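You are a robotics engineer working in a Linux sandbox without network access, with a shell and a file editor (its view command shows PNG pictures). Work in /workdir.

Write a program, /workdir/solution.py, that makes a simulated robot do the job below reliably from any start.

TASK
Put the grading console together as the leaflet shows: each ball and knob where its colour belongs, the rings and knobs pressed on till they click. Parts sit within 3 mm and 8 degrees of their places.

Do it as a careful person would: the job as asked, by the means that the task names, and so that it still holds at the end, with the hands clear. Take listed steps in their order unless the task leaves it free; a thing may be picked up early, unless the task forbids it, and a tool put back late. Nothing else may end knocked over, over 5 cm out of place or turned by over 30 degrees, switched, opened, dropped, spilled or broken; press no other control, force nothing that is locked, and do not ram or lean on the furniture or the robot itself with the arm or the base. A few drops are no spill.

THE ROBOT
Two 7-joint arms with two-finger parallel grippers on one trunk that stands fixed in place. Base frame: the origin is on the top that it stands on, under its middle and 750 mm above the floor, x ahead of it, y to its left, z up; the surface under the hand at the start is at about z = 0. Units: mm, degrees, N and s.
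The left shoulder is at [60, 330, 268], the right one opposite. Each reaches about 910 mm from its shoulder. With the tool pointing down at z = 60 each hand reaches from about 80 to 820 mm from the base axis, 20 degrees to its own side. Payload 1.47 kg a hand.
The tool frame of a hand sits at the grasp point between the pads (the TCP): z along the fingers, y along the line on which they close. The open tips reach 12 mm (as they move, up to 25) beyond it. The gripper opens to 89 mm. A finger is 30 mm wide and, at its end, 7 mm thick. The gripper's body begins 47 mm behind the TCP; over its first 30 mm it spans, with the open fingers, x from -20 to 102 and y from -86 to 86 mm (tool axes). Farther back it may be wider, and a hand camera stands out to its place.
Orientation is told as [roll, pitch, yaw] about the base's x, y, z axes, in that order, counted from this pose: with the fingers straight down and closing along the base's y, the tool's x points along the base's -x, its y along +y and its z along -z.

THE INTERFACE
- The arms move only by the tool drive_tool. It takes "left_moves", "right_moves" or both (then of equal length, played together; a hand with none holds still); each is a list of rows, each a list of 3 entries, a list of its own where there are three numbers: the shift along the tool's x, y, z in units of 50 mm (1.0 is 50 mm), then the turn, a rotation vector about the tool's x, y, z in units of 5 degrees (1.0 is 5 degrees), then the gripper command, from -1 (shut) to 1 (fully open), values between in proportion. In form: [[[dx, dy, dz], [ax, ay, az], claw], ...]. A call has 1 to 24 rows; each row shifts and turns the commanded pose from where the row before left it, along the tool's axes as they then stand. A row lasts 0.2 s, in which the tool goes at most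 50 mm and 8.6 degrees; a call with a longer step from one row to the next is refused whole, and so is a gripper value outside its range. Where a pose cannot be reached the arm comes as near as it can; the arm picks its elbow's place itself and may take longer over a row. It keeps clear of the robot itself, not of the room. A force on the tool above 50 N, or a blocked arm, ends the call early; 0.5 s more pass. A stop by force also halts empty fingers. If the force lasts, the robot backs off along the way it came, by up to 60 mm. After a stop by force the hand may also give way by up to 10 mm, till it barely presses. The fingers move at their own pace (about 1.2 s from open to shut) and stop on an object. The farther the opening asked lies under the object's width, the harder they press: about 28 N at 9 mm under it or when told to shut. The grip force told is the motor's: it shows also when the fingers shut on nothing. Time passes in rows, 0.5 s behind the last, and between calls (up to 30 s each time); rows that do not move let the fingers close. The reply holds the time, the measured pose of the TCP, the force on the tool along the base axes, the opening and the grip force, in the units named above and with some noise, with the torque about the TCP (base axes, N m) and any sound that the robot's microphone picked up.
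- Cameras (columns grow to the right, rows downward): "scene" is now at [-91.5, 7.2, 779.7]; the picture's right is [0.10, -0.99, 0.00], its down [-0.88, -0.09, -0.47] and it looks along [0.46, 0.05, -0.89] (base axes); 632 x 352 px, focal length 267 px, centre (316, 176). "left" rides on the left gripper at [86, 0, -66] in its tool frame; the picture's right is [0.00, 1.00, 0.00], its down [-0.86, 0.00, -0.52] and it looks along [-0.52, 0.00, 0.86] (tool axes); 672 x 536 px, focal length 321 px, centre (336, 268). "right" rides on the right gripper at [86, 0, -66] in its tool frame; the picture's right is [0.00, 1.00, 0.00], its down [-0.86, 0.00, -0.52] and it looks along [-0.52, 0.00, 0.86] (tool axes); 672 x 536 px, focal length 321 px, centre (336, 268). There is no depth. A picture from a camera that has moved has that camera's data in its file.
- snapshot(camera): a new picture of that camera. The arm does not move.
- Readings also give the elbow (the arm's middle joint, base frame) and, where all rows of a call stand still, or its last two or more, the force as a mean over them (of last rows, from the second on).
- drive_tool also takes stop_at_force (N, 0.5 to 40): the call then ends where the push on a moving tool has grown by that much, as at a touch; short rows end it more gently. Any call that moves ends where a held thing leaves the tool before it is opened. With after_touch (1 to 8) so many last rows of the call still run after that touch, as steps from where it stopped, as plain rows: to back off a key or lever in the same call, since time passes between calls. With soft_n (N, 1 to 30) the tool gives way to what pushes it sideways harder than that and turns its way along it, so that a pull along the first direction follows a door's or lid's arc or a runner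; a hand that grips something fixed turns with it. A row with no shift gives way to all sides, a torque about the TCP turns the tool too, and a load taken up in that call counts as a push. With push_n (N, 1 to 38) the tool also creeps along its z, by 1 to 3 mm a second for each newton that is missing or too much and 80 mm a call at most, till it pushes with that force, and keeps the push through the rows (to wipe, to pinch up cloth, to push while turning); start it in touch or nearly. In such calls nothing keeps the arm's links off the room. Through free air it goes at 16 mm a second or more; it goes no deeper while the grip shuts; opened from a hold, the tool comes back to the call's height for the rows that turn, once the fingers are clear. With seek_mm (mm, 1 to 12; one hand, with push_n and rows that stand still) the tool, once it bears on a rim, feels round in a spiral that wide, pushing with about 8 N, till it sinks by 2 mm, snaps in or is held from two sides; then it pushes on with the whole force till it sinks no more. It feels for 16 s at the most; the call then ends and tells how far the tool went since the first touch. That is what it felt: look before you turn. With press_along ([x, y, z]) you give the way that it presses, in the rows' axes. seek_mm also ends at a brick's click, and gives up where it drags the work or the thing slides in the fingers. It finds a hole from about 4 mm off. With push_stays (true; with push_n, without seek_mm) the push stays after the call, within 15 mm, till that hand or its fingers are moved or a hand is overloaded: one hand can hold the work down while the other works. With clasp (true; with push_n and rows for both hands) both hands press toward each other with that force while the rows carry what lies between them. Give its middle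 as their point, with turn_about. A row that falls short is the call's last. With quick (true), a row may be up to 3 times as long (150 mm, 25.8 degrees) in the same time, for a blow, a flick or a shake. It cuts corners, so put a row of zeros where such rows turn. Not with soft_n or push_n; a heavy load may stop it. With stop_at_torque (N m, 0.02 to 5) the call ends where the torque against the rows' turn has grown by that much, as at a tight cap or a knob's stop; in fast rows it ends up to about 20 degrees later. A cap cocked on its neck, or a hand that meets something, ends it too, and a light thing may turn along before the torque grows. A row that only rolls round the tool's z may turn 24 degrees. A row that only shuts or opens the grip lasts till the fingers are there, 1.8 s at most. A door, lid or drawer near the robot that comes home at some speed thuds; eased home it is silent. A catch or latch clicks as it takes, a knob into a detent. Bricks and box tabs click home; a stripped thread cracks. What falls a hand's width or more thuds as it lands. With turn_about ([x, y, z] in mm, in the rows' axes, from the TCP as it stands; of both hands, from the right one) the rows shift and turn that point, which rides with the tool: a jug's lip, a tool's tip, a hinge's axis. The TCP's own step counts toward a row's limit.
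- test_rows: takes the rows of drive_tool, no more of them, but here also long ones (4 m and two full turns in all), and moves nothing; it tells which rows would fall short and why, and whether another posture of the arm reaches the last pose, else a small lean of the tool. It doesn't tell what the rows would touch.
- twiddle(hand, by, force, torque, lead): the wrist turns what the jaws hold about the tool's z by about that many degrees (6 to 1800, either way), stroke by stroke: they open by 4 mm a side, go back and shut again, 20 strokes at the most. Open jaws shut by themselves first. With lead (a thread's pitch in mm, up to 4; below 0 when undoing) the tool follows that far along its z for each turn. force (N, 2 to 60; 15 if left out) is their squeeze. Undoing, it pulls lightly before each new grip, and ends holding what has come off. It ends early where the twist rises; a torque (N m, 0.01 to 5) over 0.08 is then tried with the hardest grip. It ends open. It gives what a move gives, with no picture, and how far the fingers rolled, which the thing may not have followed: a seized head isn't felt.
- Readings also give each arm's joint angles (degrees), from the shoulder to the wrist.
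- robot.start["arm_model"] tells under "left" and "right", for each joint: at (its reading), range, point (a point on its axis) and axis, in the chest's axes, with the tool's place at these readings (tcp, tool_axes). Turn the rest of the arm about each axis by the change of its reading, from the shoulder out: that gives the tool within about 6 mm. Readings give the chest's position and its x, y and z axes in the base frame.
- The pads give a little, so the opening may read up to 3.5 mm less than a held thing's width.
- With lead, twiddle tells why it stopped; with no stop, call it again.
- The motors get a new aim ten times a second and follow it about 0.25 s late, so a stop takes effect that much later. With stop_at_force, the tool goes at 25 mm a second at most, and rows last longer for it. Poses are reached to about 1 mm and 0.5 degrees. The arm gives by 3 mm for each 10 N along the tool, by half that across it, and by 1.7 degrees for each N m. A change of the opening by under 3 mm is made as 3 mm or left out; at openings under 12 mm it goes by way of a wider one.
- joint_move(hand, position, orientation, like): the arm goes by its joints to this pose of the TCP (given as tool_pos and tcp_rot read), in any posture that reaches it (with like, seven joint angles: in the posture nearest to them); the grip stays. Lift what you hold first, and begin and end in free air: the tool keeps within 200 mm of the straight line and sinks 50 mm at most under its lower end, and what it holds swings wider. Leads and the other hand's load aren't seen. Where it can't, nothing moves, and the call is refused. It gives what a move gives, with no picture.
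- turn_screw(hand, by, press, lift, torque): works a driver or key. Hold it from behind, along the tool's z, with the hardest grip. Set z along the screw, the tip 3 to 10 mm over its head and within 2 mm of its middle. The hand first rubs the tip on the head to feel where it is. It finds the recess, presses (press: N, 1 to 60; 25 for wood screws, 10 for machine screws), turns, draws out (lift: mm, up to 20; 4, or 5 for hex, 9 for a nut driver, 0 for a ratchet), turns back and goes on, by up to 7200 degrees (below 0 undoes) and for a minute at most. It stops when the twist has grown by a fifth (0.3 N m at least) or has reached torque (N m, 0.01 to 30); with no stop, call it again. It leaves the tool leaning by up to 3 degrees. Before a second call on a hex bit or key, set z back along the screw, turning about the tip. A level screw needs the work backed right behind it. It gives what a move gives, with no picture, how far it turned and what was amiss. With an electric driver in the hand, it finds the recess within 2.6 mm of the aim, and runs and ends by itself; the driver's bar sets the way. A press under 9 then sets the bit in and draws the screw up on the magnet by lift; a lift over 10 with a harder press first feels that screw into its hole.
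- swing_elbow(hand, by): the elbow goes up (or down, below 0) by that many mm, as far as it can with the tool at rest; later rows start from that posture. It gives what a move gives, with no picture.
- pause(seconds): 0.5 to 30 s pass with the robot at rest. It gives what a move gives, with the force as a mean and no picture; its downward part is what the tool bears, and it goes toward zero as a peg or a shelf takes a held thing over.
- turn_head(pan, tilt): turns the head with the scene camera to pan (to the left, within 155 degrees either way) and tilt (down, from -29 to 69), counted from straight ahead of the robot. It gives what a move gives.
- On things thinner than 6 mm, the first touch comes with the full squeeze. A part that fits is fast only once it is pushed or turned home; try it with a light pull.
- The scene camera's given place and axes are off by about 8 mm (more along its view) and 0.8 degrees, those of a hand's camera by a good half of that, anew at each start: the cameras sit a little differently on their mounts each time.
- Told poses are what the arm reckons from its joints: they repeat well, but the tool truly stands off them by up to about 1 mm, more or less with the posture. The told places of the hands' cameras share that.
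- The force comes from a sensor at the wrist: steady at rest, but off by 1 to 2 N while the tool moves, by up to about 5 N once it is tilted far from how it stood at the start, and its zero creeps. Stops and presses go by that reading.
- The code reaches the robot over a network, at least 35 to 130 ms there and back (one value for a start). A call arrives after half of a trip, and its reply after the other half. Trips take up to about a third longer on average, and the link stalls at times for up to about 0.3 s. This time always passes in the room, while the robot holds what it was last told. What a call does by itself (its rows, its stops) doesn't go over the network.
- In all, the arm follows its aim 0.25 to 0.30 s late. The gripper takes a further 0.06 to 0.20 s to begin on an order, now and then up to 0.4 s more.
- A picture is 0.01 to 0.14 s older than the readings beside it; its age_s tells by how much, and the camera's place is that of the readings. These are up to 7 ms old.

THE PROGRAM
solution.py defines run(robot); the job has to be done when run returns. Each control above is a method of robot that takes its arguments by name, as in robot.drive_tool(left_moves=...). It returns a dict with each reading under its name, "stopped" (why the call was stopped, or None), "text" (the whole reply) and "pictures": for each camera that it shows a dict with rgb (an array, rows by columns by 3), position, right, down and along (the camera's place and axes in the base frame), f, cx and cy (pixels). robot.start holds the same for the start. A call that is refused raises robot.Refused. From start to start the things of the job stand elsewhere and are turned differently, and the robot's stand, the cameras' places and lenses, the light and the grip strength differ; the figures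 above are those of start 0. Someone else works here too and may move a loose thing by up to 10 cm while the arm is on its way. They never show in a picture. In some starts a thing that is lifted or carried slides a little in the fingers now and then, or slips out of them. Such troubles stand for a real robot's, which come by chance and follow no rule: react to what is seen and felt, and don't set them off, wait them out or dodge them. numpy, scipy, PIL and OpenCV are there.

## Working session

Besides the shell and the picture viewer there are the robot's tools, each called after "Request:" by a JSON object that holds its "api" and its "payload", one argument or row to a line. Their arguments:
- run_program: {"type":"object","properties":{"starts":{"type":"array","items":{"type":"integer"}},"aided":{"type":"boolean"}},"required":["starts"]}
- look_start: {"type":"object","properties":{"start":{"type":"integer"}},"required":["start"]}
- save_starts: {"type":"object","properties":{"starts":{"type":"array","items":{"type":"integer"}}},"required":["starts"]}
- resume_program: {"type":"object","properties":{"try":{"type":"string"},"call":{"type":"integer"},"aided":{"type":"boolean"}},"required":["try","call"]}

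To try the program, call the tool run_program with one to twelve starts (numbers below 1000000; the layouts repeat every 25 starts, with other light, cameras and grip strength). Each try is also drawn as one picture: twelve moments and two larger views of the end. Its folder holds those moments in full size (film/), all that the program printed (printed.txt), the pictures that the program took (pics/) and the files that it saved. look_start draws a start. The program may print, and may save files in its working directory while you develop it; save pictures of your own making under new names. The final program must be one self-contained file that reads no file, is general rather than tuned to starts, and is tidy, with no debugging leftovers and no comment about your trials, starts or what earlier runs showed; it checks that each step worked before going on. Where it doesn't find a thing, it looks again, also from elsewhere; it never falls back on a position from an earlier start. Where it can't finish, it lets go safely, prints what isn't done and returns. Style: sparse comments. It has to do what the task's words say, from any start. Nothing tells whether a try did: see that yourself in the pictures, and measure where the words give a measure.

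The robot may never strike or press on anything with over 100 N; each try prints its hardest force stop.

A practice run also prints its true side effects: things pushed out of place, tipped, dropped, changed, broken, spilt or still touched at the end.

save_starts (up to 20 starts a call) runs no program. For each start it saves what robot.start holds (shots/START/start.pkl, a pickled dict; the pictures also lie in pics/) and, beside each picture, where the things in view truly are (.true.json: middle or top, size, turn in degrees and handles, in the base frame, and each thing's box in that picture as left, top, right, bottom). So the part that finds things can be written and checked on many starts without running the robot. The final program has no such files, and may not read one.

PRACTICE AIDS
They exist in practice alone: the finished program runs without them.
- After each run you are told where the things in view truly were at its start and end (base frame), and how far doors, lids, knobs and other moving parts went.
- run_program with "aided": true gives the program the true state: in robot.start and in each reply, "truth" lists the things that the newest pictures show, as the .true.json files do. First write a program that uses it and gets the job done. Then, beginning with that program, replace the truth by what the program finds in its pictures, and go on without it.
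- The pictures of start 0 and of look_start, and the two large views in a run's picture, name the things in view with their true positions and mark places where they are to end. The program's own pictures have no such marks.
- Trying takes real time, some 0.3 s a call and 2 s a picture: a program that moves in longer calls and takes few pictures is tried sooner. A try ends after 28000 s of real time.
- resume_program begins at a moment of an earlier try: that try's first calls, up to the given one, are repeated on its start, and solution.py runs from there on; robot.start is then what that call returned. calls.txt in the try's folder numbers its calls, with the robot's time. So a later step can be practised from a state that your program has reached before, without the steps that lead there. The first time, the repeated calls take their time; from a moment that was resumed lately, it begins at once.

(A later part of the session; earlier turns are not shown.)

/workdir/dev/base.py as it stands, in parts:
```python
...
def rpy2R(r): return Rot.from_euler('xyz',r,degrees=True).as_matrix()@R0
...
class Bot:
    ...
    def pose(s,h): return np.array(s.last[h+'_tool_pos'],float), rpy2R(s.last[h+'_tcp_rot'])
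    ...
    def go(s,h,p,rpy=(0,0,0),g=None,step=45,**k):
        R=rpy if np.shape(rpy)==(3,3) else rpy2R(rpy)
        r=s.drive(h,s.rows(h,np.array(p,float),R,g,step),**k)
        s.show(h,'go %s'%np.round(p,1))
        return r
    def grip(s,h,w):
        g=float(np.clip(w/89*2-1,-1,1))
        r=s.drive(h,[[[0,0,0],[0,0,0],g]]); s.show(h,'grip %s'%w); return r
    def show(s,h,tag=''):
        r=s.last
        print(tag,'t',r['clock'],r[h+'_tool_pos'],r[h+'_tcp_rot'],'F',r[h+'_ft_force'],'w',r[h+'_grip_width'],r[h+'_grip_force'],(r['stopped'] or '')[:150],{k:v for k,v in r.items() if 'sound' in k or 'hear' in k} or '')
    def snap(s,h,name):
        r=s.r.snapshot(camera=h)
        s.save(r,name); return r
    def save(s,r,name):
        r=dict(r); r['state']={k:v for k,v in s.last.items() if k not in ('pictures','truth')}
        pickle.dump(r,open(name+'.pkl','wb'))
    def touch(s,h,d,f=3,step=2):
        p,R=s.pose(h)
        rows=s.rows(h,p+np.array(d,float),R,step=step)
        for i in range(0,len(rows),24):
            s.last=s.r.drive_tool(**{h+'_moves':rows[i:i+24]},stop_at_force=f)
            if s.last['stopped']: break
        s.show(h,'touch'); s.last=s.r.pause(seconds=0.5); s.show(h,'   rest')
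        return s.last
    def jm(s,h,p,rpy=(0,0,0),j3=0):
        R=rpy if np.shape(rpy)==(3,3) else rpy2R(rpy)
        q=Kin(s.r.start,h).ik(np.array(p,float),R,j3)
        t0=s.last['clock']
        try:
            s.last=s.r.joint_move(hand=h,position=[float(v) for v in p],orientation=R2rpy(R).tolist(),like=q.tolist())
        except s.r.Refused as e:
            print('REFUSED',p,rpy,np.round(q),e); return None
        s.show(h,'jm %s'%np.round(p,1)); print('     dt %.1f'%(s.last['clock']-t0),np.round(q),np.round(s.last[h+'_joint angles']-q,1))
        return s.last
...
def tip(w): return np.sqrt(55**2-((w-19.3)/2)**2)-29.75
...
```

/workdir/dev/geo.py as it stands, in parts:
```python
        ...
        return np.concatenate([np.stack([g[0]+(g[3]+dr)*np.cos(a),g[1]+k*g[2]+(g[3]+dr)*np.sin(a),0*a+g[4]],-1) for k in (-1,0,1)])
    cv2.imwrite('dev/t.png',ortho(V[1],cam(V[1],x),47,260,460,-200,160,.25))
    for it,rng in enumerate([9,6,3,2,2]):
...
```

```bash
cd /workdir; cut -c1-230 runs/005_start0/printed.txt | grep -v 'TEXT: $' | sed 's/stopped in row \([0-9]*\).*/STOP\1/'
```

```text
jm [ 300 -330  250] t 6.6 [299.7, -330.2, 249.8] [0.2, -0.2, 20.2] F [0.5, 0.0, 0.4] w 88.8 0.1  
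     dt 6.6 [  0. -49.   0. 152.  -0.  77. 160.] [-2.7 -0.2  1.8  0.1  1.6  0.  -2. ]
jm [300 200 250] t 7.9 [299.0, 200.8, 249.5] [-0.1, -0.1, 0.1] F [0.4, 0.2, 0.1] w 88.8 0.1  
     dt 1.3 [  28.  -41.    0.  148.   -0.   73. -152.] [ 1.4 -0.4 -1.2  0.3 -0.8 -0.   0.8]
jm [299 293 140] t 14.1 [299.0, 293.0, 140.1] [-0.2, 0.0, -60.2] F [0.9, 0.1, -0.2] w 88.8 0.0  
     dt 6.2 [  9. -42.   0. 167.  -0.  55. 129.] [-1.1  0.   1.1 -0.   1.1  0.2 -1.1]
grip 62 t 15.3 [299.0, 293.0, 140.0] [-0.2, 0.0, -59.8] F [0.5, 0.1, 0.0] w 62.0 0.0  
go [299.  293.   49.3] t 16.6 [299.1, 293.2, 49.1] [0.0, 0.0, -60.1] F [0.0, -0.2, 0.1] w 62.0 0.1  
grip 25 t 18.0 [299.2, 293.2, 49.2] [0.1, 0.0, -60.1] F [0.3, 0.2, 0.1] w 39.5 27.7  
go [299 293 130] t 19.1 [297.9, 293.1, 130.5] [0.1, 0.0, -60.1] F [0.3, 0.1, -0.2] w 39.5 28.1  
jm [330  88 120] t 25.1 [329.9, 87.5, 120.2] [0.2, 0.0, 0.3] F [0.4, 0.0, -0.5] w 39.5 27.7  
     dt 6.0 [  42.  -11.    0.  148.   -0.   43. -138.] [ 1.7  0.1 -1.6 -0.1 -0.6  0.2  0.8]
go [330.   88.   79.3] t 26.0 [329.3, 88.6, 79.2] [-0.2, 0.0, -0.2] F [-0.4, 0.1, -1.1] w 39.5 27.0  
touch t 27.8 [329.9, 88.6, 71.6] [-0.3, 0.0, -0.2] F [-0.8, 0.1, 0.3] w 39.5 27.5 STOP6
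   rest t 28.9 [330.0, 88.6, 71.6] [-0.3, 0.0, -0.2] F [-0.7, 0.1, 0.0] w 39.5 28.3  
grip 50 t 29.9 [330.0, 88.5, 71.6] [-0.3, 0.0, -0.2] F [-0.1, 0.1, -0.5] w 50.5 0.0  
go [330  88 120] t 30.9 [330.0, 88.3, 120.3] [0.0, -0.3, -0.1] F [0.0, -0.1, 0.1] w 50.5 0.1  
grip 0 t 32.6 [330.2, 88.2, 120.0] [0.0, -0.2, -0.1] F [-0.1, 0.1, 0.0] w 0.0 23.2  
touch t 36.7 [330.3, 87.7, 89.3] [0.0, -0.2, -0.1] F [0.3, -0.1, 0.3] w 0.0 22.6 STOP18
   rest t 37.8 [330.2, 87.7, 89.3] [0.0, -0.2, -0.1] F [0.2, -0.1, 0.4] w 0.0 22.5  
go [330  88 150] t 38.8 [329.6, 88.4, 149.7] [0.0, -0.2, -0.1] F [0.7, 0.0, -0.1] w 0.0 22.2  
jm [250 480 250] t 45.6 [249.6, 479.6, 249.7] [-0.1, -0.2, 19.8] F [0.4, -0.2, -0.3] w 0.0 22.4  
     dt 6.8 [-38. -49.   0. 152.  -0.  77. 162.] [-1.8 -0.3  1.3  0.3  1.2 -0.  -1.4]
jm [ 432 -313  120] t 52.4 [431.8, -313.0, 120.4] [-0.1, 0.0, -30.0] F [0.1, -0.2, 0.3] w 88.8 0.0  
     dt 6.8 [   3.   -9.    0.  146.   -0.   43. -147.] [ 3.6 -0.1 -3.5 -0.  -0.9  0.1  0.7]
grip 76 t 53.6 [431.9, -313.0, 120.4] [-0.1, 0.0, -30.0] F [0.3, -0.3, 0.4] w 76.0 0.0  
go [ 432.  -313.    34.5] t 54.6 [431.8, -313.1, 34.0] [-0.2, 0.1, -30.0] F [0.2, 0.0, 0.0] w 76.0 0.1  
grip 45 t 56.0 [432.6, -313.1, 34.9] [-0.1, 0.1, -30.0] F [0.6, 0.1, 0.6] w 58.5 27.8  
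go [ 432 -313  130] t 57.4 [431.2, -313.1, 129.8] [0.0, -0.2, -30.0] F [0.2, 0.1, -0.1] w 58.5 27.9  
jm [330  88 120] t 60.0 [330.8, 87.1, 120.7] [0.1, -0.1, 0.0] F [0.2, 0.0, -0.6] w 58.5 27.5  
     dt 2.6 [  57.   13.    0.  120.   -0.   47. -123.] [-2.9 -0.2  2.9  0.2 -0.9 -0.1  0.5]
go [330.   88.   82.5] t 60.9 [330.4, 88.5, 83.0] [0.1, -0.1, 0.0] F [0.1, -0.2, -0.3] w 57.5 27.8  
touch t 63.0 [330.3, 88.6, 72.5] [0.0, 0.0, 0.0] F [0.0, -0.4, 0.8] w 57.5 28.2 STOP7
   rest t 64.0 [330.3, 88.6, 72.5] [-0.1, 0.0, 0.0] F [0.1, -0.3, 0.4] w 57.5 28.1  
push 8 t 66.0 [330.4, 89.1, 72.3] [0.1, -0.1, 0.0] F [-0.6, -1.5, 7.0] w 57.5 28.2  
push 12 t 67.8 [330.8, 89.1, 71.2] [0.0, -0.2, 0.0] F [-1.5, -2.8, 10.8] w 57.2 28.0  
push 16 t 69.5 [331.5, 89.6, 70.2] [0.0, -0.2, 0.0] F [-3.0, -5.0, 15.0] w 56.8 28.0  
push 20 t 71.3 [331.3, 89.2, 69.8] [0.1, -0.1, -0.1] F [-4.6, -7.3, 19.4] w 56.8 27.7  {'heard': 'snap'}
   TEXT: heard: snap
push 25 t 73.1 [331.3, 89.2, 69.8] [0.1, -0.1, -0.1] F [-6.1, -9.2, 23.4] w 56.8 28.4  
push 30 t 75.0 [331.4, 89.2, 69.8] [0.1, -0.1, -0.1] F [-7.7, -12.1, 29.7] w 56.8 27.6  
grip 72 t 77.5 [330.4, 90.0, 69.3] [0.1, -0.1, -0.1] F [0.5, -0.1, 0.8] w 72.0 0.0  {'heard': 'pop'}
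go [330  88 120] t 78.5 [328.5, 86.4, 104.4] [-0.3, 0.2, 0.0] F [0.1, 0.0, 0.4] w 72.0 0.1  
jm [ 343 -248  120] t 81.0 [343.7, -246.8, 120.3] [-0.2, 0.1, -0.1] F [0.6, -0.2, 0.3] w 72.0 0.1  
     dt 2.5 [  16.  -25.    0.  160.   -0.   45. -164.] [ 0.9  0.3 -0.6 -0.3 -0.5  0.2  0.7]
grip 40 t 83.0 [342.8, -247.9, 120.0] [-0.2, 0.1, -0.1] F [0.1, 0.3, 0.0] w 40.0 0.1  
go [ 343.  -248.    40.2] t 84.0 [343.3, -247.8, 40.9] [0.2, 0.3, -0.1] F [0.3, 0.1, 0.8] w 40.0 0.1  
grip 10 t 85.4 [343.4, -248.0, 40.4] [0.3, -0.3, -0.1] F [0.1, -0.3, 0.7] w 21.2 28.0  
go [ 343 -248  130] t 86.6 [343.4, -247.8, 130.1] [-0.2, 0.2, 0.1] F [0.2, 0.1, 0.1] w 21.2 27.4  
jm [403 110 120] t 89.2 [403.7, 109.2, 119.6] [0.1, -0.2, 0.1] F [0.3, 0.0, 0.2] w 21.2 28.0  
     dt 2.6 [  52.   23.    0.  105.   -0.   52. -128.] [ 0.6 -0.1 -0.7  0.3  0.2 -0.2 -0.3]
go [403.  110.   94.2] t 90.8 [402.6, 110.6, 95.0] [0.1, 0.3, 0.1] F [0.1, 0.3, -0.2] w 21.2 27.6  
touch t 92.5 [402.8, 110.8, 90.4] [0.1, 0.3, 0.1] F [0.1, 0.0, 0.9] w 21.2 28.5 STOP5
   rest t 93.6 [402.9, 110.8, 90.4] [0.1, 0.3, 0.1] F [0.5, -0.3, 0.5] w 21.2 28.0  
push 8 t 95.5 [403.3, 111.7, 90.5] [0.1, 0.1, 0.1] F [-0.4, -2.3, 8.9] w 21.2 27.5  
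push 12 t 97.3 [403.4, 111.7, 90.5] [0.2, 0.1, 0.1] F [-2.0, -2.9, 12.3] w 21.2 28.1  
push 16 t 99.1 [403.5, 111.8, 90.5] [0.2, 0.1, 0.1] F [-3.2, -4.4, 15.9] w 21.2 27.6  
push 20 t 100.9 [404.1, 112.2, 90.2] [0.2, 0.0, 0.0] F [-3.6, -5.9, 20.5] w 21.2 28.1  
push 25 t 102.7 [405.5, 112.5, 88.9] [0.1, -0.3, -0.2] F [-1.7, -5.2, 23.1] w 21.2 27.9  
grip 36 t 104.3 [405.3, 112.1, 88.9] [0.1, -0.3, -0.2] F [0.2, 0.2, 0.5] w 36.0 0.1  
go [403 110 125] t 105.1 [399.8, 108.3, 109.3] [-0.2, 0.6, 0.2] F [0.0, -0.2, 0.2] w 36.0 0.0  
jm [ 246 -207  120] t 107.4 [246.0, -207.0, 120.0] [0.2, 0.1, -0.2] F [0.3, 0.1, 0.2] w 36.0 0.0  
     dt 2.3 [  33.  -46.    0.  173.   -0.   53. -147.] [ 1.3 -0.2 -1.7  0.1 -1.3  0.   1.1]
grip 40 t 108.7 [246.2, -206.8, 120.2] [0.2, 0.1, -0.2] F [0.3, -0.1, 0.2] w 40.0 0.0  
go [ 246.  -207.    40.2] t 109.7 [245.6, -207.7, 40.6] [-0.4, 0.1, 0.3] F [0.6, -0.1, 0.2] w 40.0 0.1  
grip 10 t 111.1 [245.6, -207.7, 40.2] [-0.4, 0.1, 0.3] F [0.4, 0.2, 0.2] w 21.5 28.2  
go [ 246 -207  130] t 112.2 [245.9, -207.3, 129.5] [0.2, 0.0, -0.3] F [0.0, 0.3, 0.5] w 21.5 13.9  
jm [404.5 -20.  120. ] t 114.2 [404.7, -19.5, 120.4] [-0.1, 0.0, 0.1] F [0.4, -0.2, 0.3] w 21.5 27.4  
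     dt 2.0 [  42.    7.    0.  127.   -0.   45. -138.] [-3.5  0.   3.6 -0.1 -0.7  0.1  0.5]
go [404.5 -20.   94.2] t 115.0 [404.2, -20.0, 93.8] [-0.1, -0.1, 0.0] F [-0.2, 0.0, 0.6] w 21.5 28.0  
touch t 116.5 [404.7, -20.2, 90.4] [-0.1, 0.0, 0.0] F [0.1, 0.1, 1.2] w 21.5 27.7 STOP4
   rest t 117.6 [404.7, -20.2, 90.4] [-0.1, 0.0, 0.0] F [0.1, 0.3, 0.8] w 21.5 28.2  
push 8 t 119.5 [405.0, -19.9, 90.4] [0.0, -0.1, 0.0] F [-1.8, -1.0, 9.4] w 21.5 28.4  
push 12 t 121.3 [405.1, -19.8, 90.4] [0.0, -0.1, 0.0] F [-2.6, -1.9, 11.3] w 21.5 28.6  
push 16 t 123.1 [406.0, -19.4, 89.8] [0.0, -0.1, 0.1] F [-4.2, -3.3, 15.4] w 21.5 28.3  
push 20 t 124.9 [406.5, -19.3, 89.4] [0.1, -0.2, 0.0] F [-3.9, -4.1, 18.7] w 21.2 27.8  
push 25 t 126.7 [409.0, -19.4, 86.1] [0.3, -0.5, -0.1] F [-1.4, -5.2, 20.7] w 21.2 27.6  
grip 36 t 128.4 [409.0, -19.4, 86.0] [0.3, -0.5, -0.1] F [0.6, -0.2, 0.5] w 36.0 0.2  
go [403 -20 125] t 129.2 [398.4, -20.9, 112.3] [-0.4, 0.3, -0.1] F [0.6, -0.3, 0.1] w 36.0 0.0  
jm [ 224 -132  120] t 130.9 [223.8, -132.1, 120.1] [-0.1, -0.1, -0.1] F [0.4, -0.2, 0.1] w 36.0 0.1  
     dt 1.7 [  50.  -35.    0.  167.   -0.   48. -130.] [ 0.8 -0.1 -0.6 -0.  -0.7  0.2  0.9]
grip 40 t 132.2 [224.0, -131.9, 120.2] [-0.1, -0.1, -0.1] F [0.3, 0.3, 0.4] w 40.0 0.1  
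go [ 224.  -132.    40.2] t 133.4 [223.7, -131.8, 40.2] [0.1, 0.2, -0.2] F [0.7, -0.2, 0.0] w 40.5 0.1  
grip 10 t 134.8 [223.8, -131.6, 40.3] [0.1, 0.1, 0.1] F [0.5, 0.0, 0.4] w 22.0 28.3  
go [ 224 -132  130] t 135.9 [223.5, -132.8, 130.0] [0.1, 0.2, 0.1] F [0.6, 0.2, 0.3] w 22.0 28.0  
jm [ 406 -150  120] t 137.3 [406.6, -150.0, 120.3] [0.1, 0.1, 0.1] F [0.1, 0.1, 0.4] w 22.0 27.4  
     dt 1.4 [  27.   -6.    0.  143.   -0.   43. -153.] [ 0.4  0.  -0.5 -0.1  0.1  0.1 -0.3]
go [ 406.  -150.    94.2] t 138.1 [405.2, -149.8, 93.8] [0.1, 0.1, 0.1] F [0.2, 0.3, 0.4] w 22.0 28.1  
touch t 139.6 [405.7, -149.6, 90.2] [0.1, 0.1, 0.1] F [0.5, 0.0, 1.0] w 22.0 28.2 STOP4
   rest t 140.7 [405.8, -149.5, 90.2] [0.1, 0.1, 0.1] F [0.5, 0.3, 0.6] w 22.0 27.7  
push 8 t 146.2 [402.6, -147.1, 80.0] [0.0, -0.4, 0.0] F [0.1, 0.3, 1.3] w 22.0 27.6 STOP6
   TEXT: the right tool went since the first touch: [-3.9, 2.2, -10.2] | STOP6
push 12 t 152.8 [402.2, -147.6, 78.6] [0.9, -1.5, -0.3] F [0.2, -0.1, 0.8] w 22.0 27.9 STOP6
   TEXT: the right tool went since the first touch: [-0.7, -0.7, -1.2] | heard: snap | STOP6
push 16 t 160.3 [402.1, -147.5, 78.4] [0.5, -1.9, -0.2] F [0.8, -0.6, 0.7] w 22.0 27.7 STOP6
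   TEXT: the right tool went since the first touch: [-0.1, 0.2, -0.2] | STOP6
push 20 t 177.3 [402.3, -147.6, 78.0] [0.7, -2.1, -3.7] F [4.7, 1.4, 1.4] w 21.5 27.9  
   TEXT: the right tool went since the first touch: [0.0, 0.0, -0.5]
push 25 t 184.8 [402.2, -147.5, 77.6] [0.6, -2.6, -3.1] F [0.9, -0.1, 0.1] w 21.5 27.6 STOP6
   TEXT: the right tool went since the first touch: [-0.1, 0.1, -0.3] | STOP6
grip 36 t 186.0 [402.3, -147.4, 77.6] [0.5, -2.6, -3.1] F [0.3, 0.1, 0.5] w 36.0 0.1  
go [ 403 -150  125] t 187.0 [402.2, -150.5, 124.5] [0.2, 0.1, -0.1] F [0.1, -0.2, 0.2] w 35.5 0.0  
jm [ 300 -100  200] t 188.2 [300.3, -99.8, 200.1] [0.2, -0.1, -0.1] F [0.5, -0.3, 0.3] w 35.5 0.1  
     dt 1.2 [  44.  -25.    0.  146.   -0.   59. -136.] [ 0.1 -0.2 -0.1  0.2  0.  -0.2  0. ]
grip 22 t 189.4 [300.2, -99.8, 200.2] [0.2, 0.0, -0.1] F [0.0, 0.0, 0.0] w 21.5 0.1  
jm [300 130 150] t 196.1 [299.9, 129.6, 150.2] [0.0, 0.0, 0.1] F [0.0, -0.2, 0.1] w 0.0 22.9  
     dt 6.7 [  40.  -25.    0.  155.   -0.   50. -140.] [ 1.4 -0.  -1.4 -0.  -0.8  0.   0.8]
jm [330 100 200] t 202.1 [330.1, 99.8, 199.7] [0.0, 0.0, -90.0] F [-0.1, 0.1, 0.2] w 0.0 22.3  
     dt 6.0 [ 40. -20.   0. 142.  -0.  58. 130.] [-1.9  0.1  1.8  0.   0.7 -0.1 -0.5]
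go [330 100 200] t 204.1 [329.7, 99.7, 200.1] [0.3, -55.0, -90.1] F [-1.0, -0.1, 0.5] w 0.0 22.8  
jm [ 300 -100  200] t 206.8 [299.9, -99.7, 199.9] [-0.1, 0.1, -90.0] F [0.3, -0.6, 0.0] w 21.5 0.1  
     dt 2.7 [ 44. -25.   0. 146.  -0.  59. -46.] [-1.8  0.   1.7 -0.   1.  -0.  -0.7]
grip 89 t 208.7 [299.9, -99.7, 199.9] [-0.1, 0.1, -90.0] F [0.1, -0.6, -0.1] w 88.8 0.0  
```

```bash
cd /workdir; cat > dev/tp.py <<'E'
import sys, cv2, numpy as np, pickle
# tp.py dir cols scale crop(x0,x1,y0,y1 in flipped)|- names...
d,cols,sc,crop=sys.argv[1],int(sys.argv[2]),float(sys.argv[3]),sys.argv[4]
ims=[]
for f in sys.argv[5:]:
    r=pickle.load(open(f'{d}/{f}.pkl','rb')); im=list(r['pictures'].values())[0]['rgb'][::-1,::-1,::-1].copy()
    if crop!='-':
        x0,x1,y0,y1=map(int,crop.split(',')); im=im[y0:y1,x0:x1]
    im=cv2.resize(im,None,fx=sc,fy=sc,interpolation=cv2.INTER_CUBIC if sc>1 else cv2.INTER_AREA)
    cv2.putText(im,f,(5,20),0,.6,(0,0,255),2)
    ims.append(im)
while len(ims)%cols: ims.append(np.zeros_like(ims[0]))
cv2.imwrite('dev/t.png',np.vstack([np.hstack(ims[i:i+cols]) for i in range(0,len(ims),cols)]))
E
python3 dev/tp.py runs/005_start0 4 1.5 190,490,110,370 ballheld ballover ringheld ringnear ringtouch ringon knobheld0 knobover0 knobover1 knobover2 knobtouch2 knobon2; cp dev/t.png dev/t1.png;  python3 dev/tp.py runs/005_start0 3 0.9 - other other2 other3
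```

```text
(no output)
```

View /workdir/dev/t1.png

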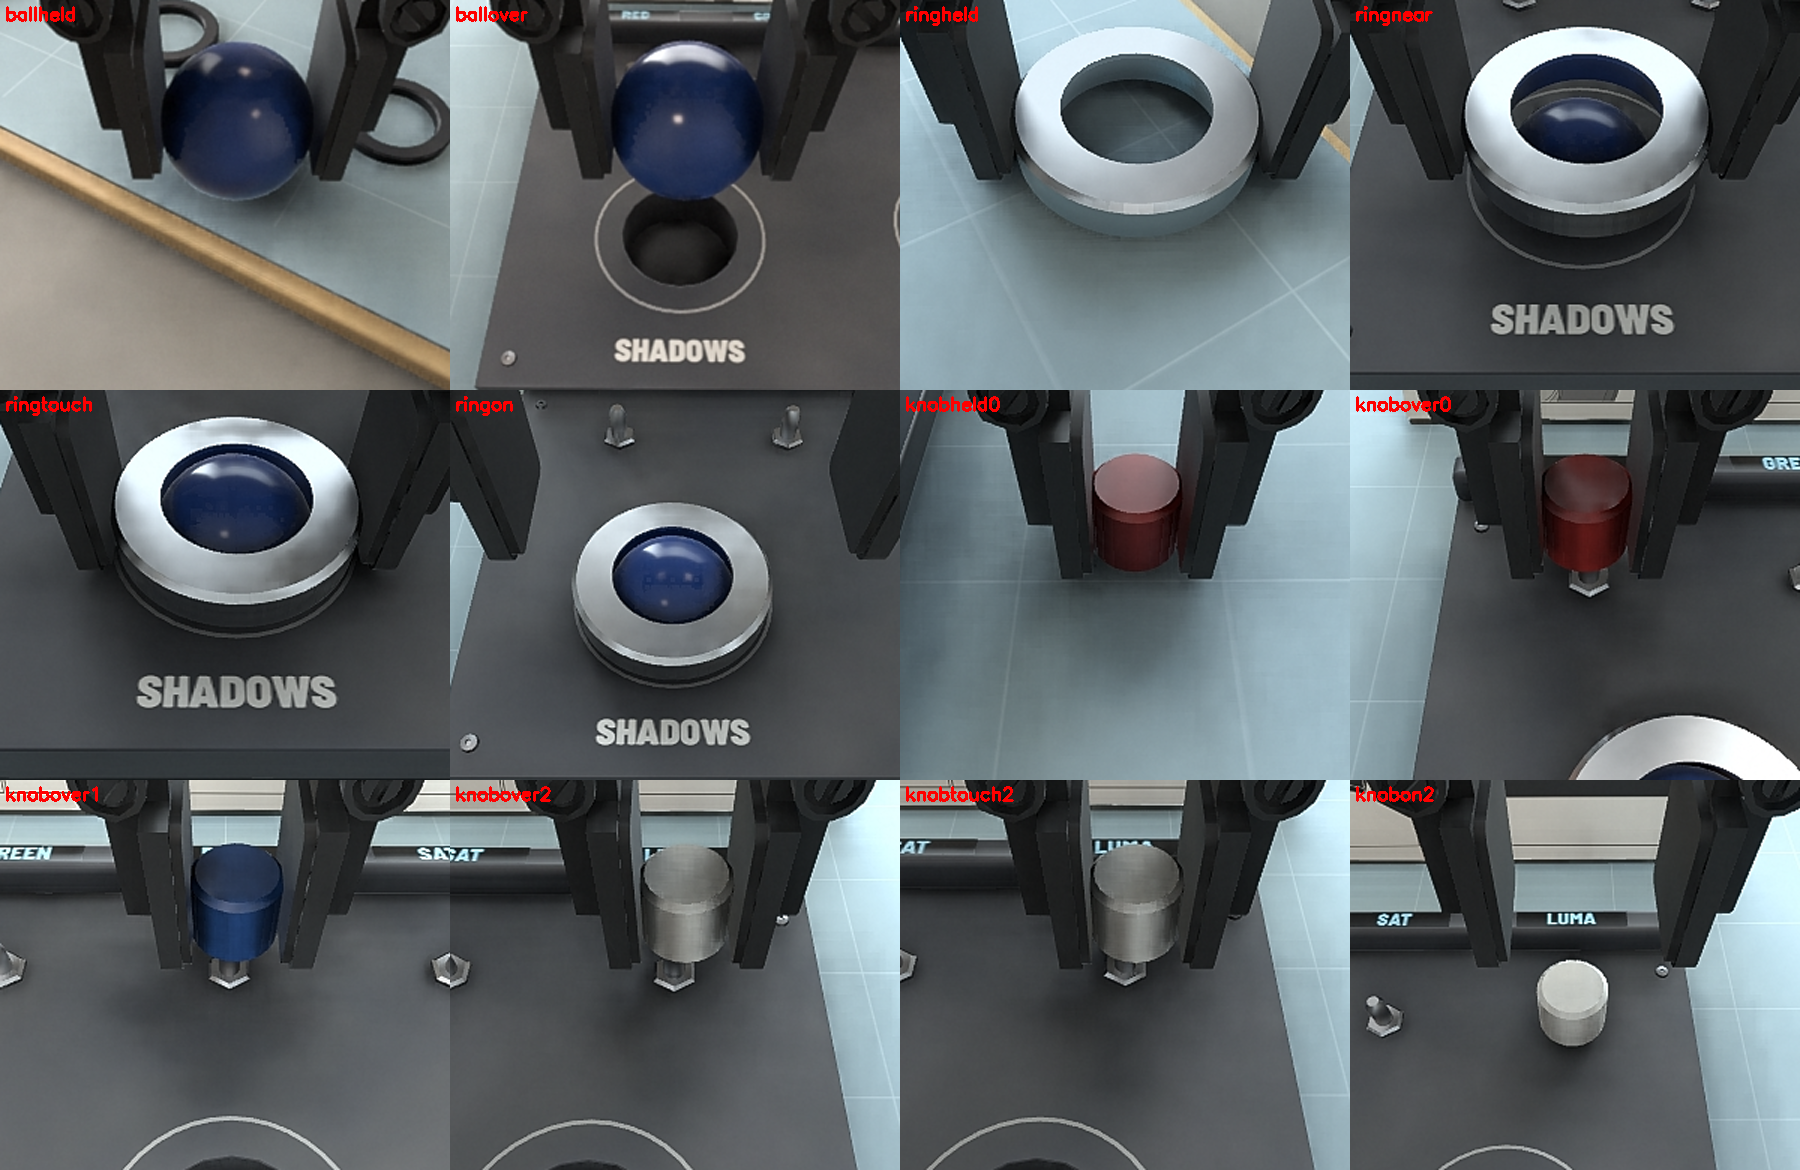

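View /workdir/dev/t.png

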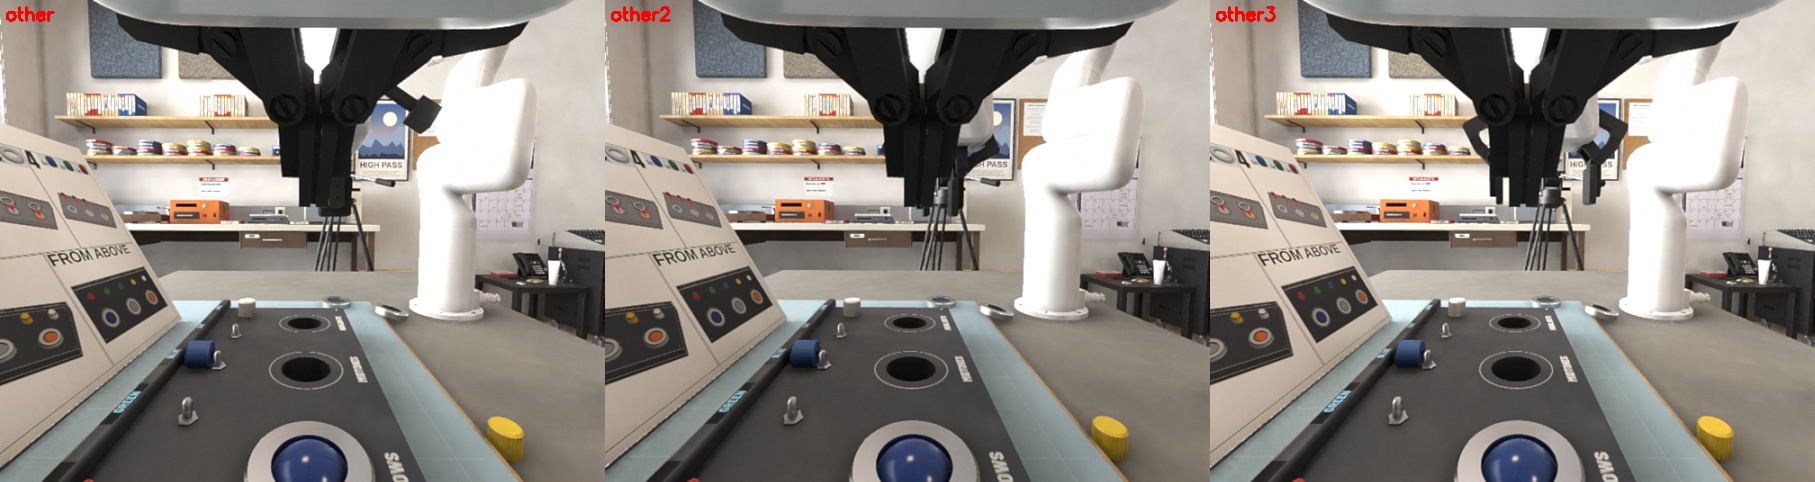

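```bash
cd /workdir; sed -i "s/print('     dt %.1f'.*$/pass/" dev/base.py; python3 - <<'E'
s=open('/workdir/dev/base.py').read()
s=s.replace("(r['stopped'] or '')[:150]","(r['stopped'] or '')[:18]").replace("s.show(h,'touch'); s.last=s.r.pause(seconds=0.5); s.show(h,'   rest')","s.show(h,'touch %s'%f)")
s=s.replace("s.show(h,'go %s'%np.round(p,1))","(r['stopped'] or 'heard' in r) and s.show(h,'go %s'%np.round(p,1))").replace("s.show(h,'jm %s'%np.round(p,1));","(s.last['stopped'] or 'heard' in s.last) and s.show(h,'jm %s'%np.round(p,1));")
s=s.replace("s.show(h,'grip %s'%w);","(r['stopped'] or 'heard' in r) and s.show(h,'grip %s'%w);")
open('/workdir/dev/base.py','w').write(s)
E
cat dev/base.py > solution.py; cat >> solution.py <<'E'
def run(robot):
    b=Bot(robot); L='left'; H='right'
    b.jm(L,[300,330,250],[0,0,-20])
    for i,(p,o) in enumerate([([400,-20,160],[0,0,0]),([380,-20,150],[0,10,90]),([380,-80,150],[0,25,-40])]):
        b.jm(H,p,o); b.snap(H,'v%d'%i)
    b.jm(H,[230,-100,200],[0,0,140]); b.snap(H,'pole1')
    b.jm(H,[100,-130,150],[0,0,110]); b.snap(H,'pole2')
    b.jm(H,[230,0,160],[0,-15,180]); b.snap(H,'pole3')
    b.jm(H,[300,-200,200],[0,0,0]); b.grip(H,22)
    b.jm(L,[300,130,250],[0,0,-90]); b.go(L,[300,-20,200],rpy2R([0,-60,-90])); b.snap(L,'other')
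    b.jm(H,[300,-200,200],[0,0,-90]); b.snap(L,'other2'); b.grip(H,89); b.snap(L,'other3')
    b.jm(L,[300,130,250],[0,0,-90]); b.jm(L,[330,200,200],[0,0,0])
    b.jm(H,[330,-480,150],[0,0,-60])
    b.grip(H,22)
    for th in [-15,30,62]:
        R=rpy2R([0,th,-60]); b.jm(H,[350,-520,120],R); b.go(H,[350,-520,45],R); print('theta',th); b.touch(H,[0,0,-40]); b.go(H,[350,-520,120],R)
    b.jm(H,[330,-480,150],[0,0,-60]); b.jm(H,[330,-200,150],[0,0,0]); b.jm(H,[300,-400,200],[0,0,-40])
    b.grip(L,89)
    b.jm(L,[200,-159,130],[0,0,0]); b.jm(L,[164,-159,90],[0,0,0]); b.snap(L,'lieW0'); b.jm(L,[200,-159,130],[0,0,0])
    b.jm(L,[164,-159,110],[0,0,180]); b.snap(L,'lieW1');  b.jm(L,[164,-159,110],[0,15,90]); b.snap(L,'lieW2')
    b.jm(L,[250,-159,150],[0,0,0]); b.jm(L,[483,-6,150],[0,15,0]); b.snap(L,'behind')
    b.jm(L,[434,303,130],[0,0,-40]); b.grip(L,60); b.go(L,[434,303,31-5+tip(40)],[0,0,-40]); b.grip(L,25); b.go(L,[434,303,130],[0,0,-40])
    b.jm(L,[330,88,125]); b.go(L,[330,88,47+3+tip(40)]); b.grip(L,48); b.go(L,[330,88,130]); b.jm(L,[300,330,250],[0,0,-20])
    b.jm(H,[360,-260,130],[0,0,-30]); b.grip(H,76); b.go(H,[360,-260,11+2+tip(59)],[0,0,-30]); b.grip(H,45); b.go(H,[360,-260,130],[0,0,-30])
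    b.jm(H,[330,88,120]); b.go(H,[331.5,88,47+8+2+tip(59)]); b.touch(H,[0,0,-12]); b.grip(H,70); b.go(H,[330,88,95]); b.snap(H,'ringrest'); b.grip(H,42)
    b.touch(H,[0,0,-16]); 
    for f in [8,14,20,26,32]:
        b.touch(H,[0,0,-20],f,step=1)
    b.go(H,[330,88,95]); b.touch(H,[0,0,-16]); b.go(H,[330,88,95]); b.grip(H,70); b.snap(H,'ringhome'); b.go(H,[330,88,130])
    b.jm(H,[237,-95,130]); b.grip(H,40); b.go(H,[237,-95,11+4+tip(22)]); b.grip(H,10); b.show(H,'held'); b.go(H,[237,-95,130])
    b.jm(H,[403,-84,120])
    for dx,dy in [(0,0),(0,1),(0,1.5),(0,2),(0,-1),(0,-1.5),(0,-2),(1,0),(2,0),(-1,0),(-2,0),(0,0)]:
        b.go(H,[403+dx,-84+dy,94],step=10); print(dx,dy,b.last[H+'_tool_pos'],end=' '); b.touch(H,[0,0,-18]); 
        if (dx,dy)!=(0,0) or b.n==0: b.go(H,b.pose(H)[0]*[1,1,0]+[0,0,96],step=10)
        b.n+=1
    b.grip(H,34); b.go(H,[403,-84,103]); b.grip(H,0); b.touch(H,[0,0,-16])
    for f in [6,10,14,20,26]:
        b.touch(H,[0,0,-20],f,step=1)
    b.go(H,[403,-84,103]); b.touch(H,[0,0,-16]); b.go(H,[403,-84,130])
E
```

```text
(no output)
```

Request:
{"api": "run_program", "payload": {
  "starts": [2]
}}

```text
start 2: the program ran to its end; ended at 231 s after 140 calls; force stops 0; side effects: none; picture: runs/006_start2/film.png
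truly, at the start (base frame, mm): blue trackball middle [434.0, 303.0, 31.0], turned -99.0 degrees; grey trackball middle [508.0, 317.0, 31.0], turned -141.0 degrees; orange trackball middle [490.0, 226.0, 31.0], turned -3.0 degrees; trackball ring middle [185.0, -224.0, 14.0], turned 54.0 degrees; trackball ring middle [360.0, -260.0, 17.0], turned -131.0 degrees; trackball ring middle [469.0, -370.0, 14.0], turned -12.0 degrees; red encoder knob middle [180.0, -301.0, 11.0], turned -87.0 degrees; green encoder knob middle [483.0, -6.0, 21.0], turned -29.0 degrees; blue encoder knob middle [151.0, -86.0, 10.0], turned -130.0 degrees; yellow encoder knob middle [237.0, -95.0, 21.0], turned -17.0 degrees; white encoder knob middle [164.0, -159.0, 11.0], turned 96.0 degrees; grading console body middle [360.0, -20.0, 36.0], turned -90.0 degrees; grading console leaflet middle [616.0, -20.0, 144.0], turned -90.0 degrees; grading console kit board middle [455.0, -20.0, 8.0], turned -90.0 degrees
truly, at the end (base frame, mm): blue trackball middle [330.0, 89.0, 45.0], turned -58.0 degrees; grey trackball middle [508.0, 317.0, 31.0], turned -141.0 degrees; orange trackball middle [490.0, 226.0, 31.0], turned -3.0 degrees; trackball ring middle [185.0, -224.0, 14.0], turned 55.0 degrees; trackball ring middle [330.0, 88.0, 53.0], turned -101.0 degrees; trackball ring middle [469.0, -370.0, 14.0], turned -12.0 degrees; red encoder knob middle [180.0, -301.0, 11.0], turned -87.0 degrees; green encoder knob middle [483.0, -6.0, 21.0], turned -29.0 degrees; blue encoder knob middle [151.0, -86.0, 10.0], turned -130.0 degrees; yellow encoder knob middle [403.0, -84.0, 60.0], turned -15.0 degrees; white encoder knob middle [164.0, -159.0, 11.0], turned 96.0 degrees; grading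 console body middle [360.0, -20.0, 36.0], turned -90.0 degrees; grading console kit board middle [455.0, -20.0, 8.0], turned -90.0 degrees; grading console leaflet middle [616.0, -20.0, 144.0], turned -90.0 degrees
 163.2 [330.4, 88.1, 82.0] [0.2, -0.1, -0.1] F [-0.3, -0.4, 0.6] w 41.6 0.1 stopped in row 8 ( 
held t 171.3 [236.6, -95.4, 40.6] [-0.1, -0.1, -0.1] F [0.0, -0.1, 0.1] w 21.2 27.7  
0 0 [402.3, -83.4, 93.8] touch 3 t 177.0 [402.3, -84.1, 80.9] [0.0, 0.0, 0.0] F [0.0, -0.2, 0.2] w 21.2 27.7 stopped in row 9 ( 
0 1 [402.6, -82.9, 94.6] touch 3 t 180.2 [402.7, -83.2, 89.7] [0.0, 0.0, 0.0] F [0.0, -0.9, -0.3] w 21.2 27.6 stopped in row 5 ( 
0 1.5 [402.7, -82.1, 93.7] touch 3 t 183.2 [403.1, -81.7, 90.4] [0.0, 0.0, 0.0] F [0.2, -0.1, 0.4] w 21.2 28.1 stopped in row 4 ( 
0 2 [403.1, -81.8, 94.0] touch 3 t 186.1 [403.4, -81.7, 90.6] [0.0, 0.5, 0.0] F [-0.4, -0.1, 0.4] w 21.2 28.1 stopped in row 4 ( 
0 -1 [403.1, -84.9, 94.4] touch 3 t 189.5 [402.7, -84.6, 85.0] [0.0, 0.0, 0.0] F [0.0, 1.2, -0.3] w 21.2 28.6 stopped in row 7 ( 
0 -1.5 [402.2, -85.6, 93.8] touch 3 t 192.8 [402.7, -84.6, 88.5] [0.0, 0.0, 0.0] F [0.1, 0.6, -0.8] w 21.2 27.6 stopped in row 5 ( 
0 -2 [402.7, -85.5, 94.2] touch 3 t 195.9 [402.8, -84.6, 89.0] [0.0, 0.0, 0.0] F [-0.6, 0.8, 0.3] w 21.2 28.2 stopped in row 5 ( 
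1 0 [403.9, -83.4, 93.6] touch 3 t 198.8 [403.5, -83.6, 89.5] [0.0, 0.0, 0.0] F [-0.1, -0.3, 0.1] w 21.2 27.2 stopped in row 4 ( 
2 0 [404.5, -83.6, 94.0] touch 3 t 201.9 [404.4, -83.7, 90.5] [0.0, 0.0, 0.0] F [-0.1, -0.2, 0.2] w 21.2 27.9 stopped in row 4 ( 
-1 0 [402.0, -83.7, 94.2] touch 3 t 205.0 [402.2, -84.2, 89.0] [0.0, -0.1, 0.0] F [0.4, -0.3, -0.1] w 21.2 28.2 stopped in row 5 ( 
-2 0 [401.0, -83.7, 93.8] touch 3 t 208.2 [402.1, -84.1, 89.1] [0.0, -0.1, 0.0] F [0.2, 0.1, 0.3] w 21.2 27.8 stopped in row 5 ( 
0 0 [403.6, -83.1, 93.9] touch 3 t 211.2 [402.9, -83.8, 88.7] [0.0, -0.1, 0.0] F [-0.2, -0.2, -0.4] w 21.2 27.4 stopped in row 4 ( 
touch 3 t 216.6 [403.4, -84.2, 94.5] [0.0, 0.0, 0.0] F [-0.2, -0.3, 0.5] w 0.0 22.0 stopped in row 6 ( 
touch 6 t 217.9 [403.4, -84.1, 94.5] [0.0, 0.0, 0.0] F [-0.5, -0.4, 1.1] w 0.0 21.4 stopped in row 4 ( 
touch 10 t 219.6 [403.6, -84.0, 94.5] [0.0, 0.0, 0.0] F [-0.5, -0.2, 1.1] w 0.0 21.5 stopped in row 6 ( 
touch 14 t 221.7 [403.6, -83.9, 94.5] [0.0, 0.0, 0.0] F [-0.8, -0.4, 1.4] w 0.0 21.8 stopped in row 8 ( 
touch 20 t 224.4 [403.8, -83.4, 93.3] [-0.1, 0.2, 0.1] F [-0.1, -0.1, 1.0] w 0.0 22.4 stopped in row 11  {'heard': 'snap'}
touch 26 t 227.7 [403.6, -83.2, 93.3] [-0.1, 0.2, 0.1] F [-0.6, -0.1, 1.0] w 0.0 22.1 stopped in row 13  
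touch 3 t 230.3 [402.8, -84.7, 93.3] [-0.1, 0.2, 0.1] F [-0.2, -0.1, 0.7] w 0.0 21.6 stopped in row 7 (
```

```bash
cd /workdir; cut -c1-200 runs/006_start2/printed.txt | head -22; python3 dev/tp.py runs/006_start2 4 0.72 - pole1 pole2 pole3 behind other other2 other3 lieW2; cp dev/t.png dev/t1.png; python3 dev/tp.py runs/006_start2 4 2 220,460,130,370 lieW0 lieW1 ringrest ringhome
```

```text
theta -15
touch 3 t 63.5 [350.8, -521.3, 28.1] [0.0, -15.4, -60.0] F [-0.5, -0.2, 1.2] w 22.0 0.0 stopped in row 11  
theta 30
touch 3 t 69.9 [350.4, -519.9, 29.2] [-0.2, 30.1, -59.9] F [0.3, 0.1, 0.6] w 22.0 0.1 stopped in row 10  
theta 62
touch 3 t 76.5 [349.9, -521.2, 25.1] [0.1, 62.1, -59.8] F [0.2, -0.5, 0.3] w 22.4 0.2 stopped in row 12  
touch 3 t 139.7 [330.1, 88.2, 72.4] [0.0, 0.1, 0.3] F [-0.2, -1.6, -0.3] w 57.2 27.7 stopped in row 4 ( 
touch 3 t 145.2 [330.6, 88.0, 82.8] [0.0, 0.1, -0.2] F [0.1, -0.3, 0.7] w 42.4 0.0 stopped in row 8 ( 
touch 8 t 146.9 [331.2, 88.7, 83.6] [0.0, 0.1, -0.2] F [-0.2, 0.1, 2.4] w 34.5 1.7 stopped in row 6 ( 
touch 14 t 149.2 [330.7, 87.7, 83.5] [0.1, 0.1, -0.2] F [0.1, -0.9, 2.7] w 32.4 0.1 stopped in row 9 ( 
touch 20 t 152.6 [330.7, 90.1, 81.7] [0.3, 0.0, 0.0] F [-0.7, 0.1, 4.6] w 41.2 0.5 stopped in row 14  {'heard': 'snap'}
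touch 26 t 156.1 [329.9, 89.9, 82.1] [-0.1, 0.2, 0.0] F [-0.7, -1.2, 3.8] w 39.6 0.0 stopped in row 15  
touch 32 t 160.2 [329.6, 91.5, 81.7] [-0.4, -0.1, 0.0] F [-1.6, -0.5, 4.0] w 41.6 0.1 stopped in row 18  
touch 3 t 163.2 [330.4, 88.1, 82.0] [0.2, -0.1, -0.1] F [-0.3, -0.4, 0.6] w 41.6 0.1 stopped in row 8 ( 
held t 171.3 [236.6, -95.4, 40.6] [-0.1, -0.1, -0.1] F [0.0, -0.1, 0.1] w 21.2 27.7  
0 0 [402.3, -83.4, 93.8] touch 3 t 177.0 [402.3, -84.1, 80.9] [0.0, 0.0, 0.0] F [0.0, -0.2, 0.2] w 21.2 27.7 stopped in row 9 ( 
0 1 [402.6, -82.9, 94.6] touch 3 t 180.2 [402.7, -83.2, 89.7] [0.0, 0.0, 0.0] F [0.0, -0.9, -0.3] w 21.2 27.6 stopped in row 5 ( 
0 1.5 [402.7, -82.1, 93.7] touch 3 t 183.2 [403.1, -81.7, 90.4] [0.0, 0.0, 0.0] F [0.2, -0.1, 0.4] w 21.2 28.1 stopped in row 4 ( 
0 2 [403.1, -81.8, 94.0] touch 3 t 186.1 [403.4, -81.7, 90.6] [0.0, 0.5, 0.0] F [-0.4, -0.1, 0.4] w 21.2 28.1 stopped in row 4 ( 
0 -1 [403.1, -84.9, 94.4] touch 3 t 189.5 [402.7, -84.6, 85.0] [0.0, 0.0, 0.0] F [0.0, 1.2, -0.3] w 21.2 28.6 stopped in row 7 ( 
0 -1.5 [402.2, -85.6, 93.8] touch 3 t 192.8 [402.7, -84.6, 88.5] [0.0, 0.0, 0.0] F [0.1, 0.6, -0.8] w 21.2 27.6 stopped in row 5 ( 
0 -2 [402.7, -85.5, 94.2] touch 3 t 195.9 [402.8, -84.6, 89.0] [0.0, 0.0, 0.0] F [-0.6, 0.8, 0.3] w 21.2 28.2 stopped in row 5 ( 
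```

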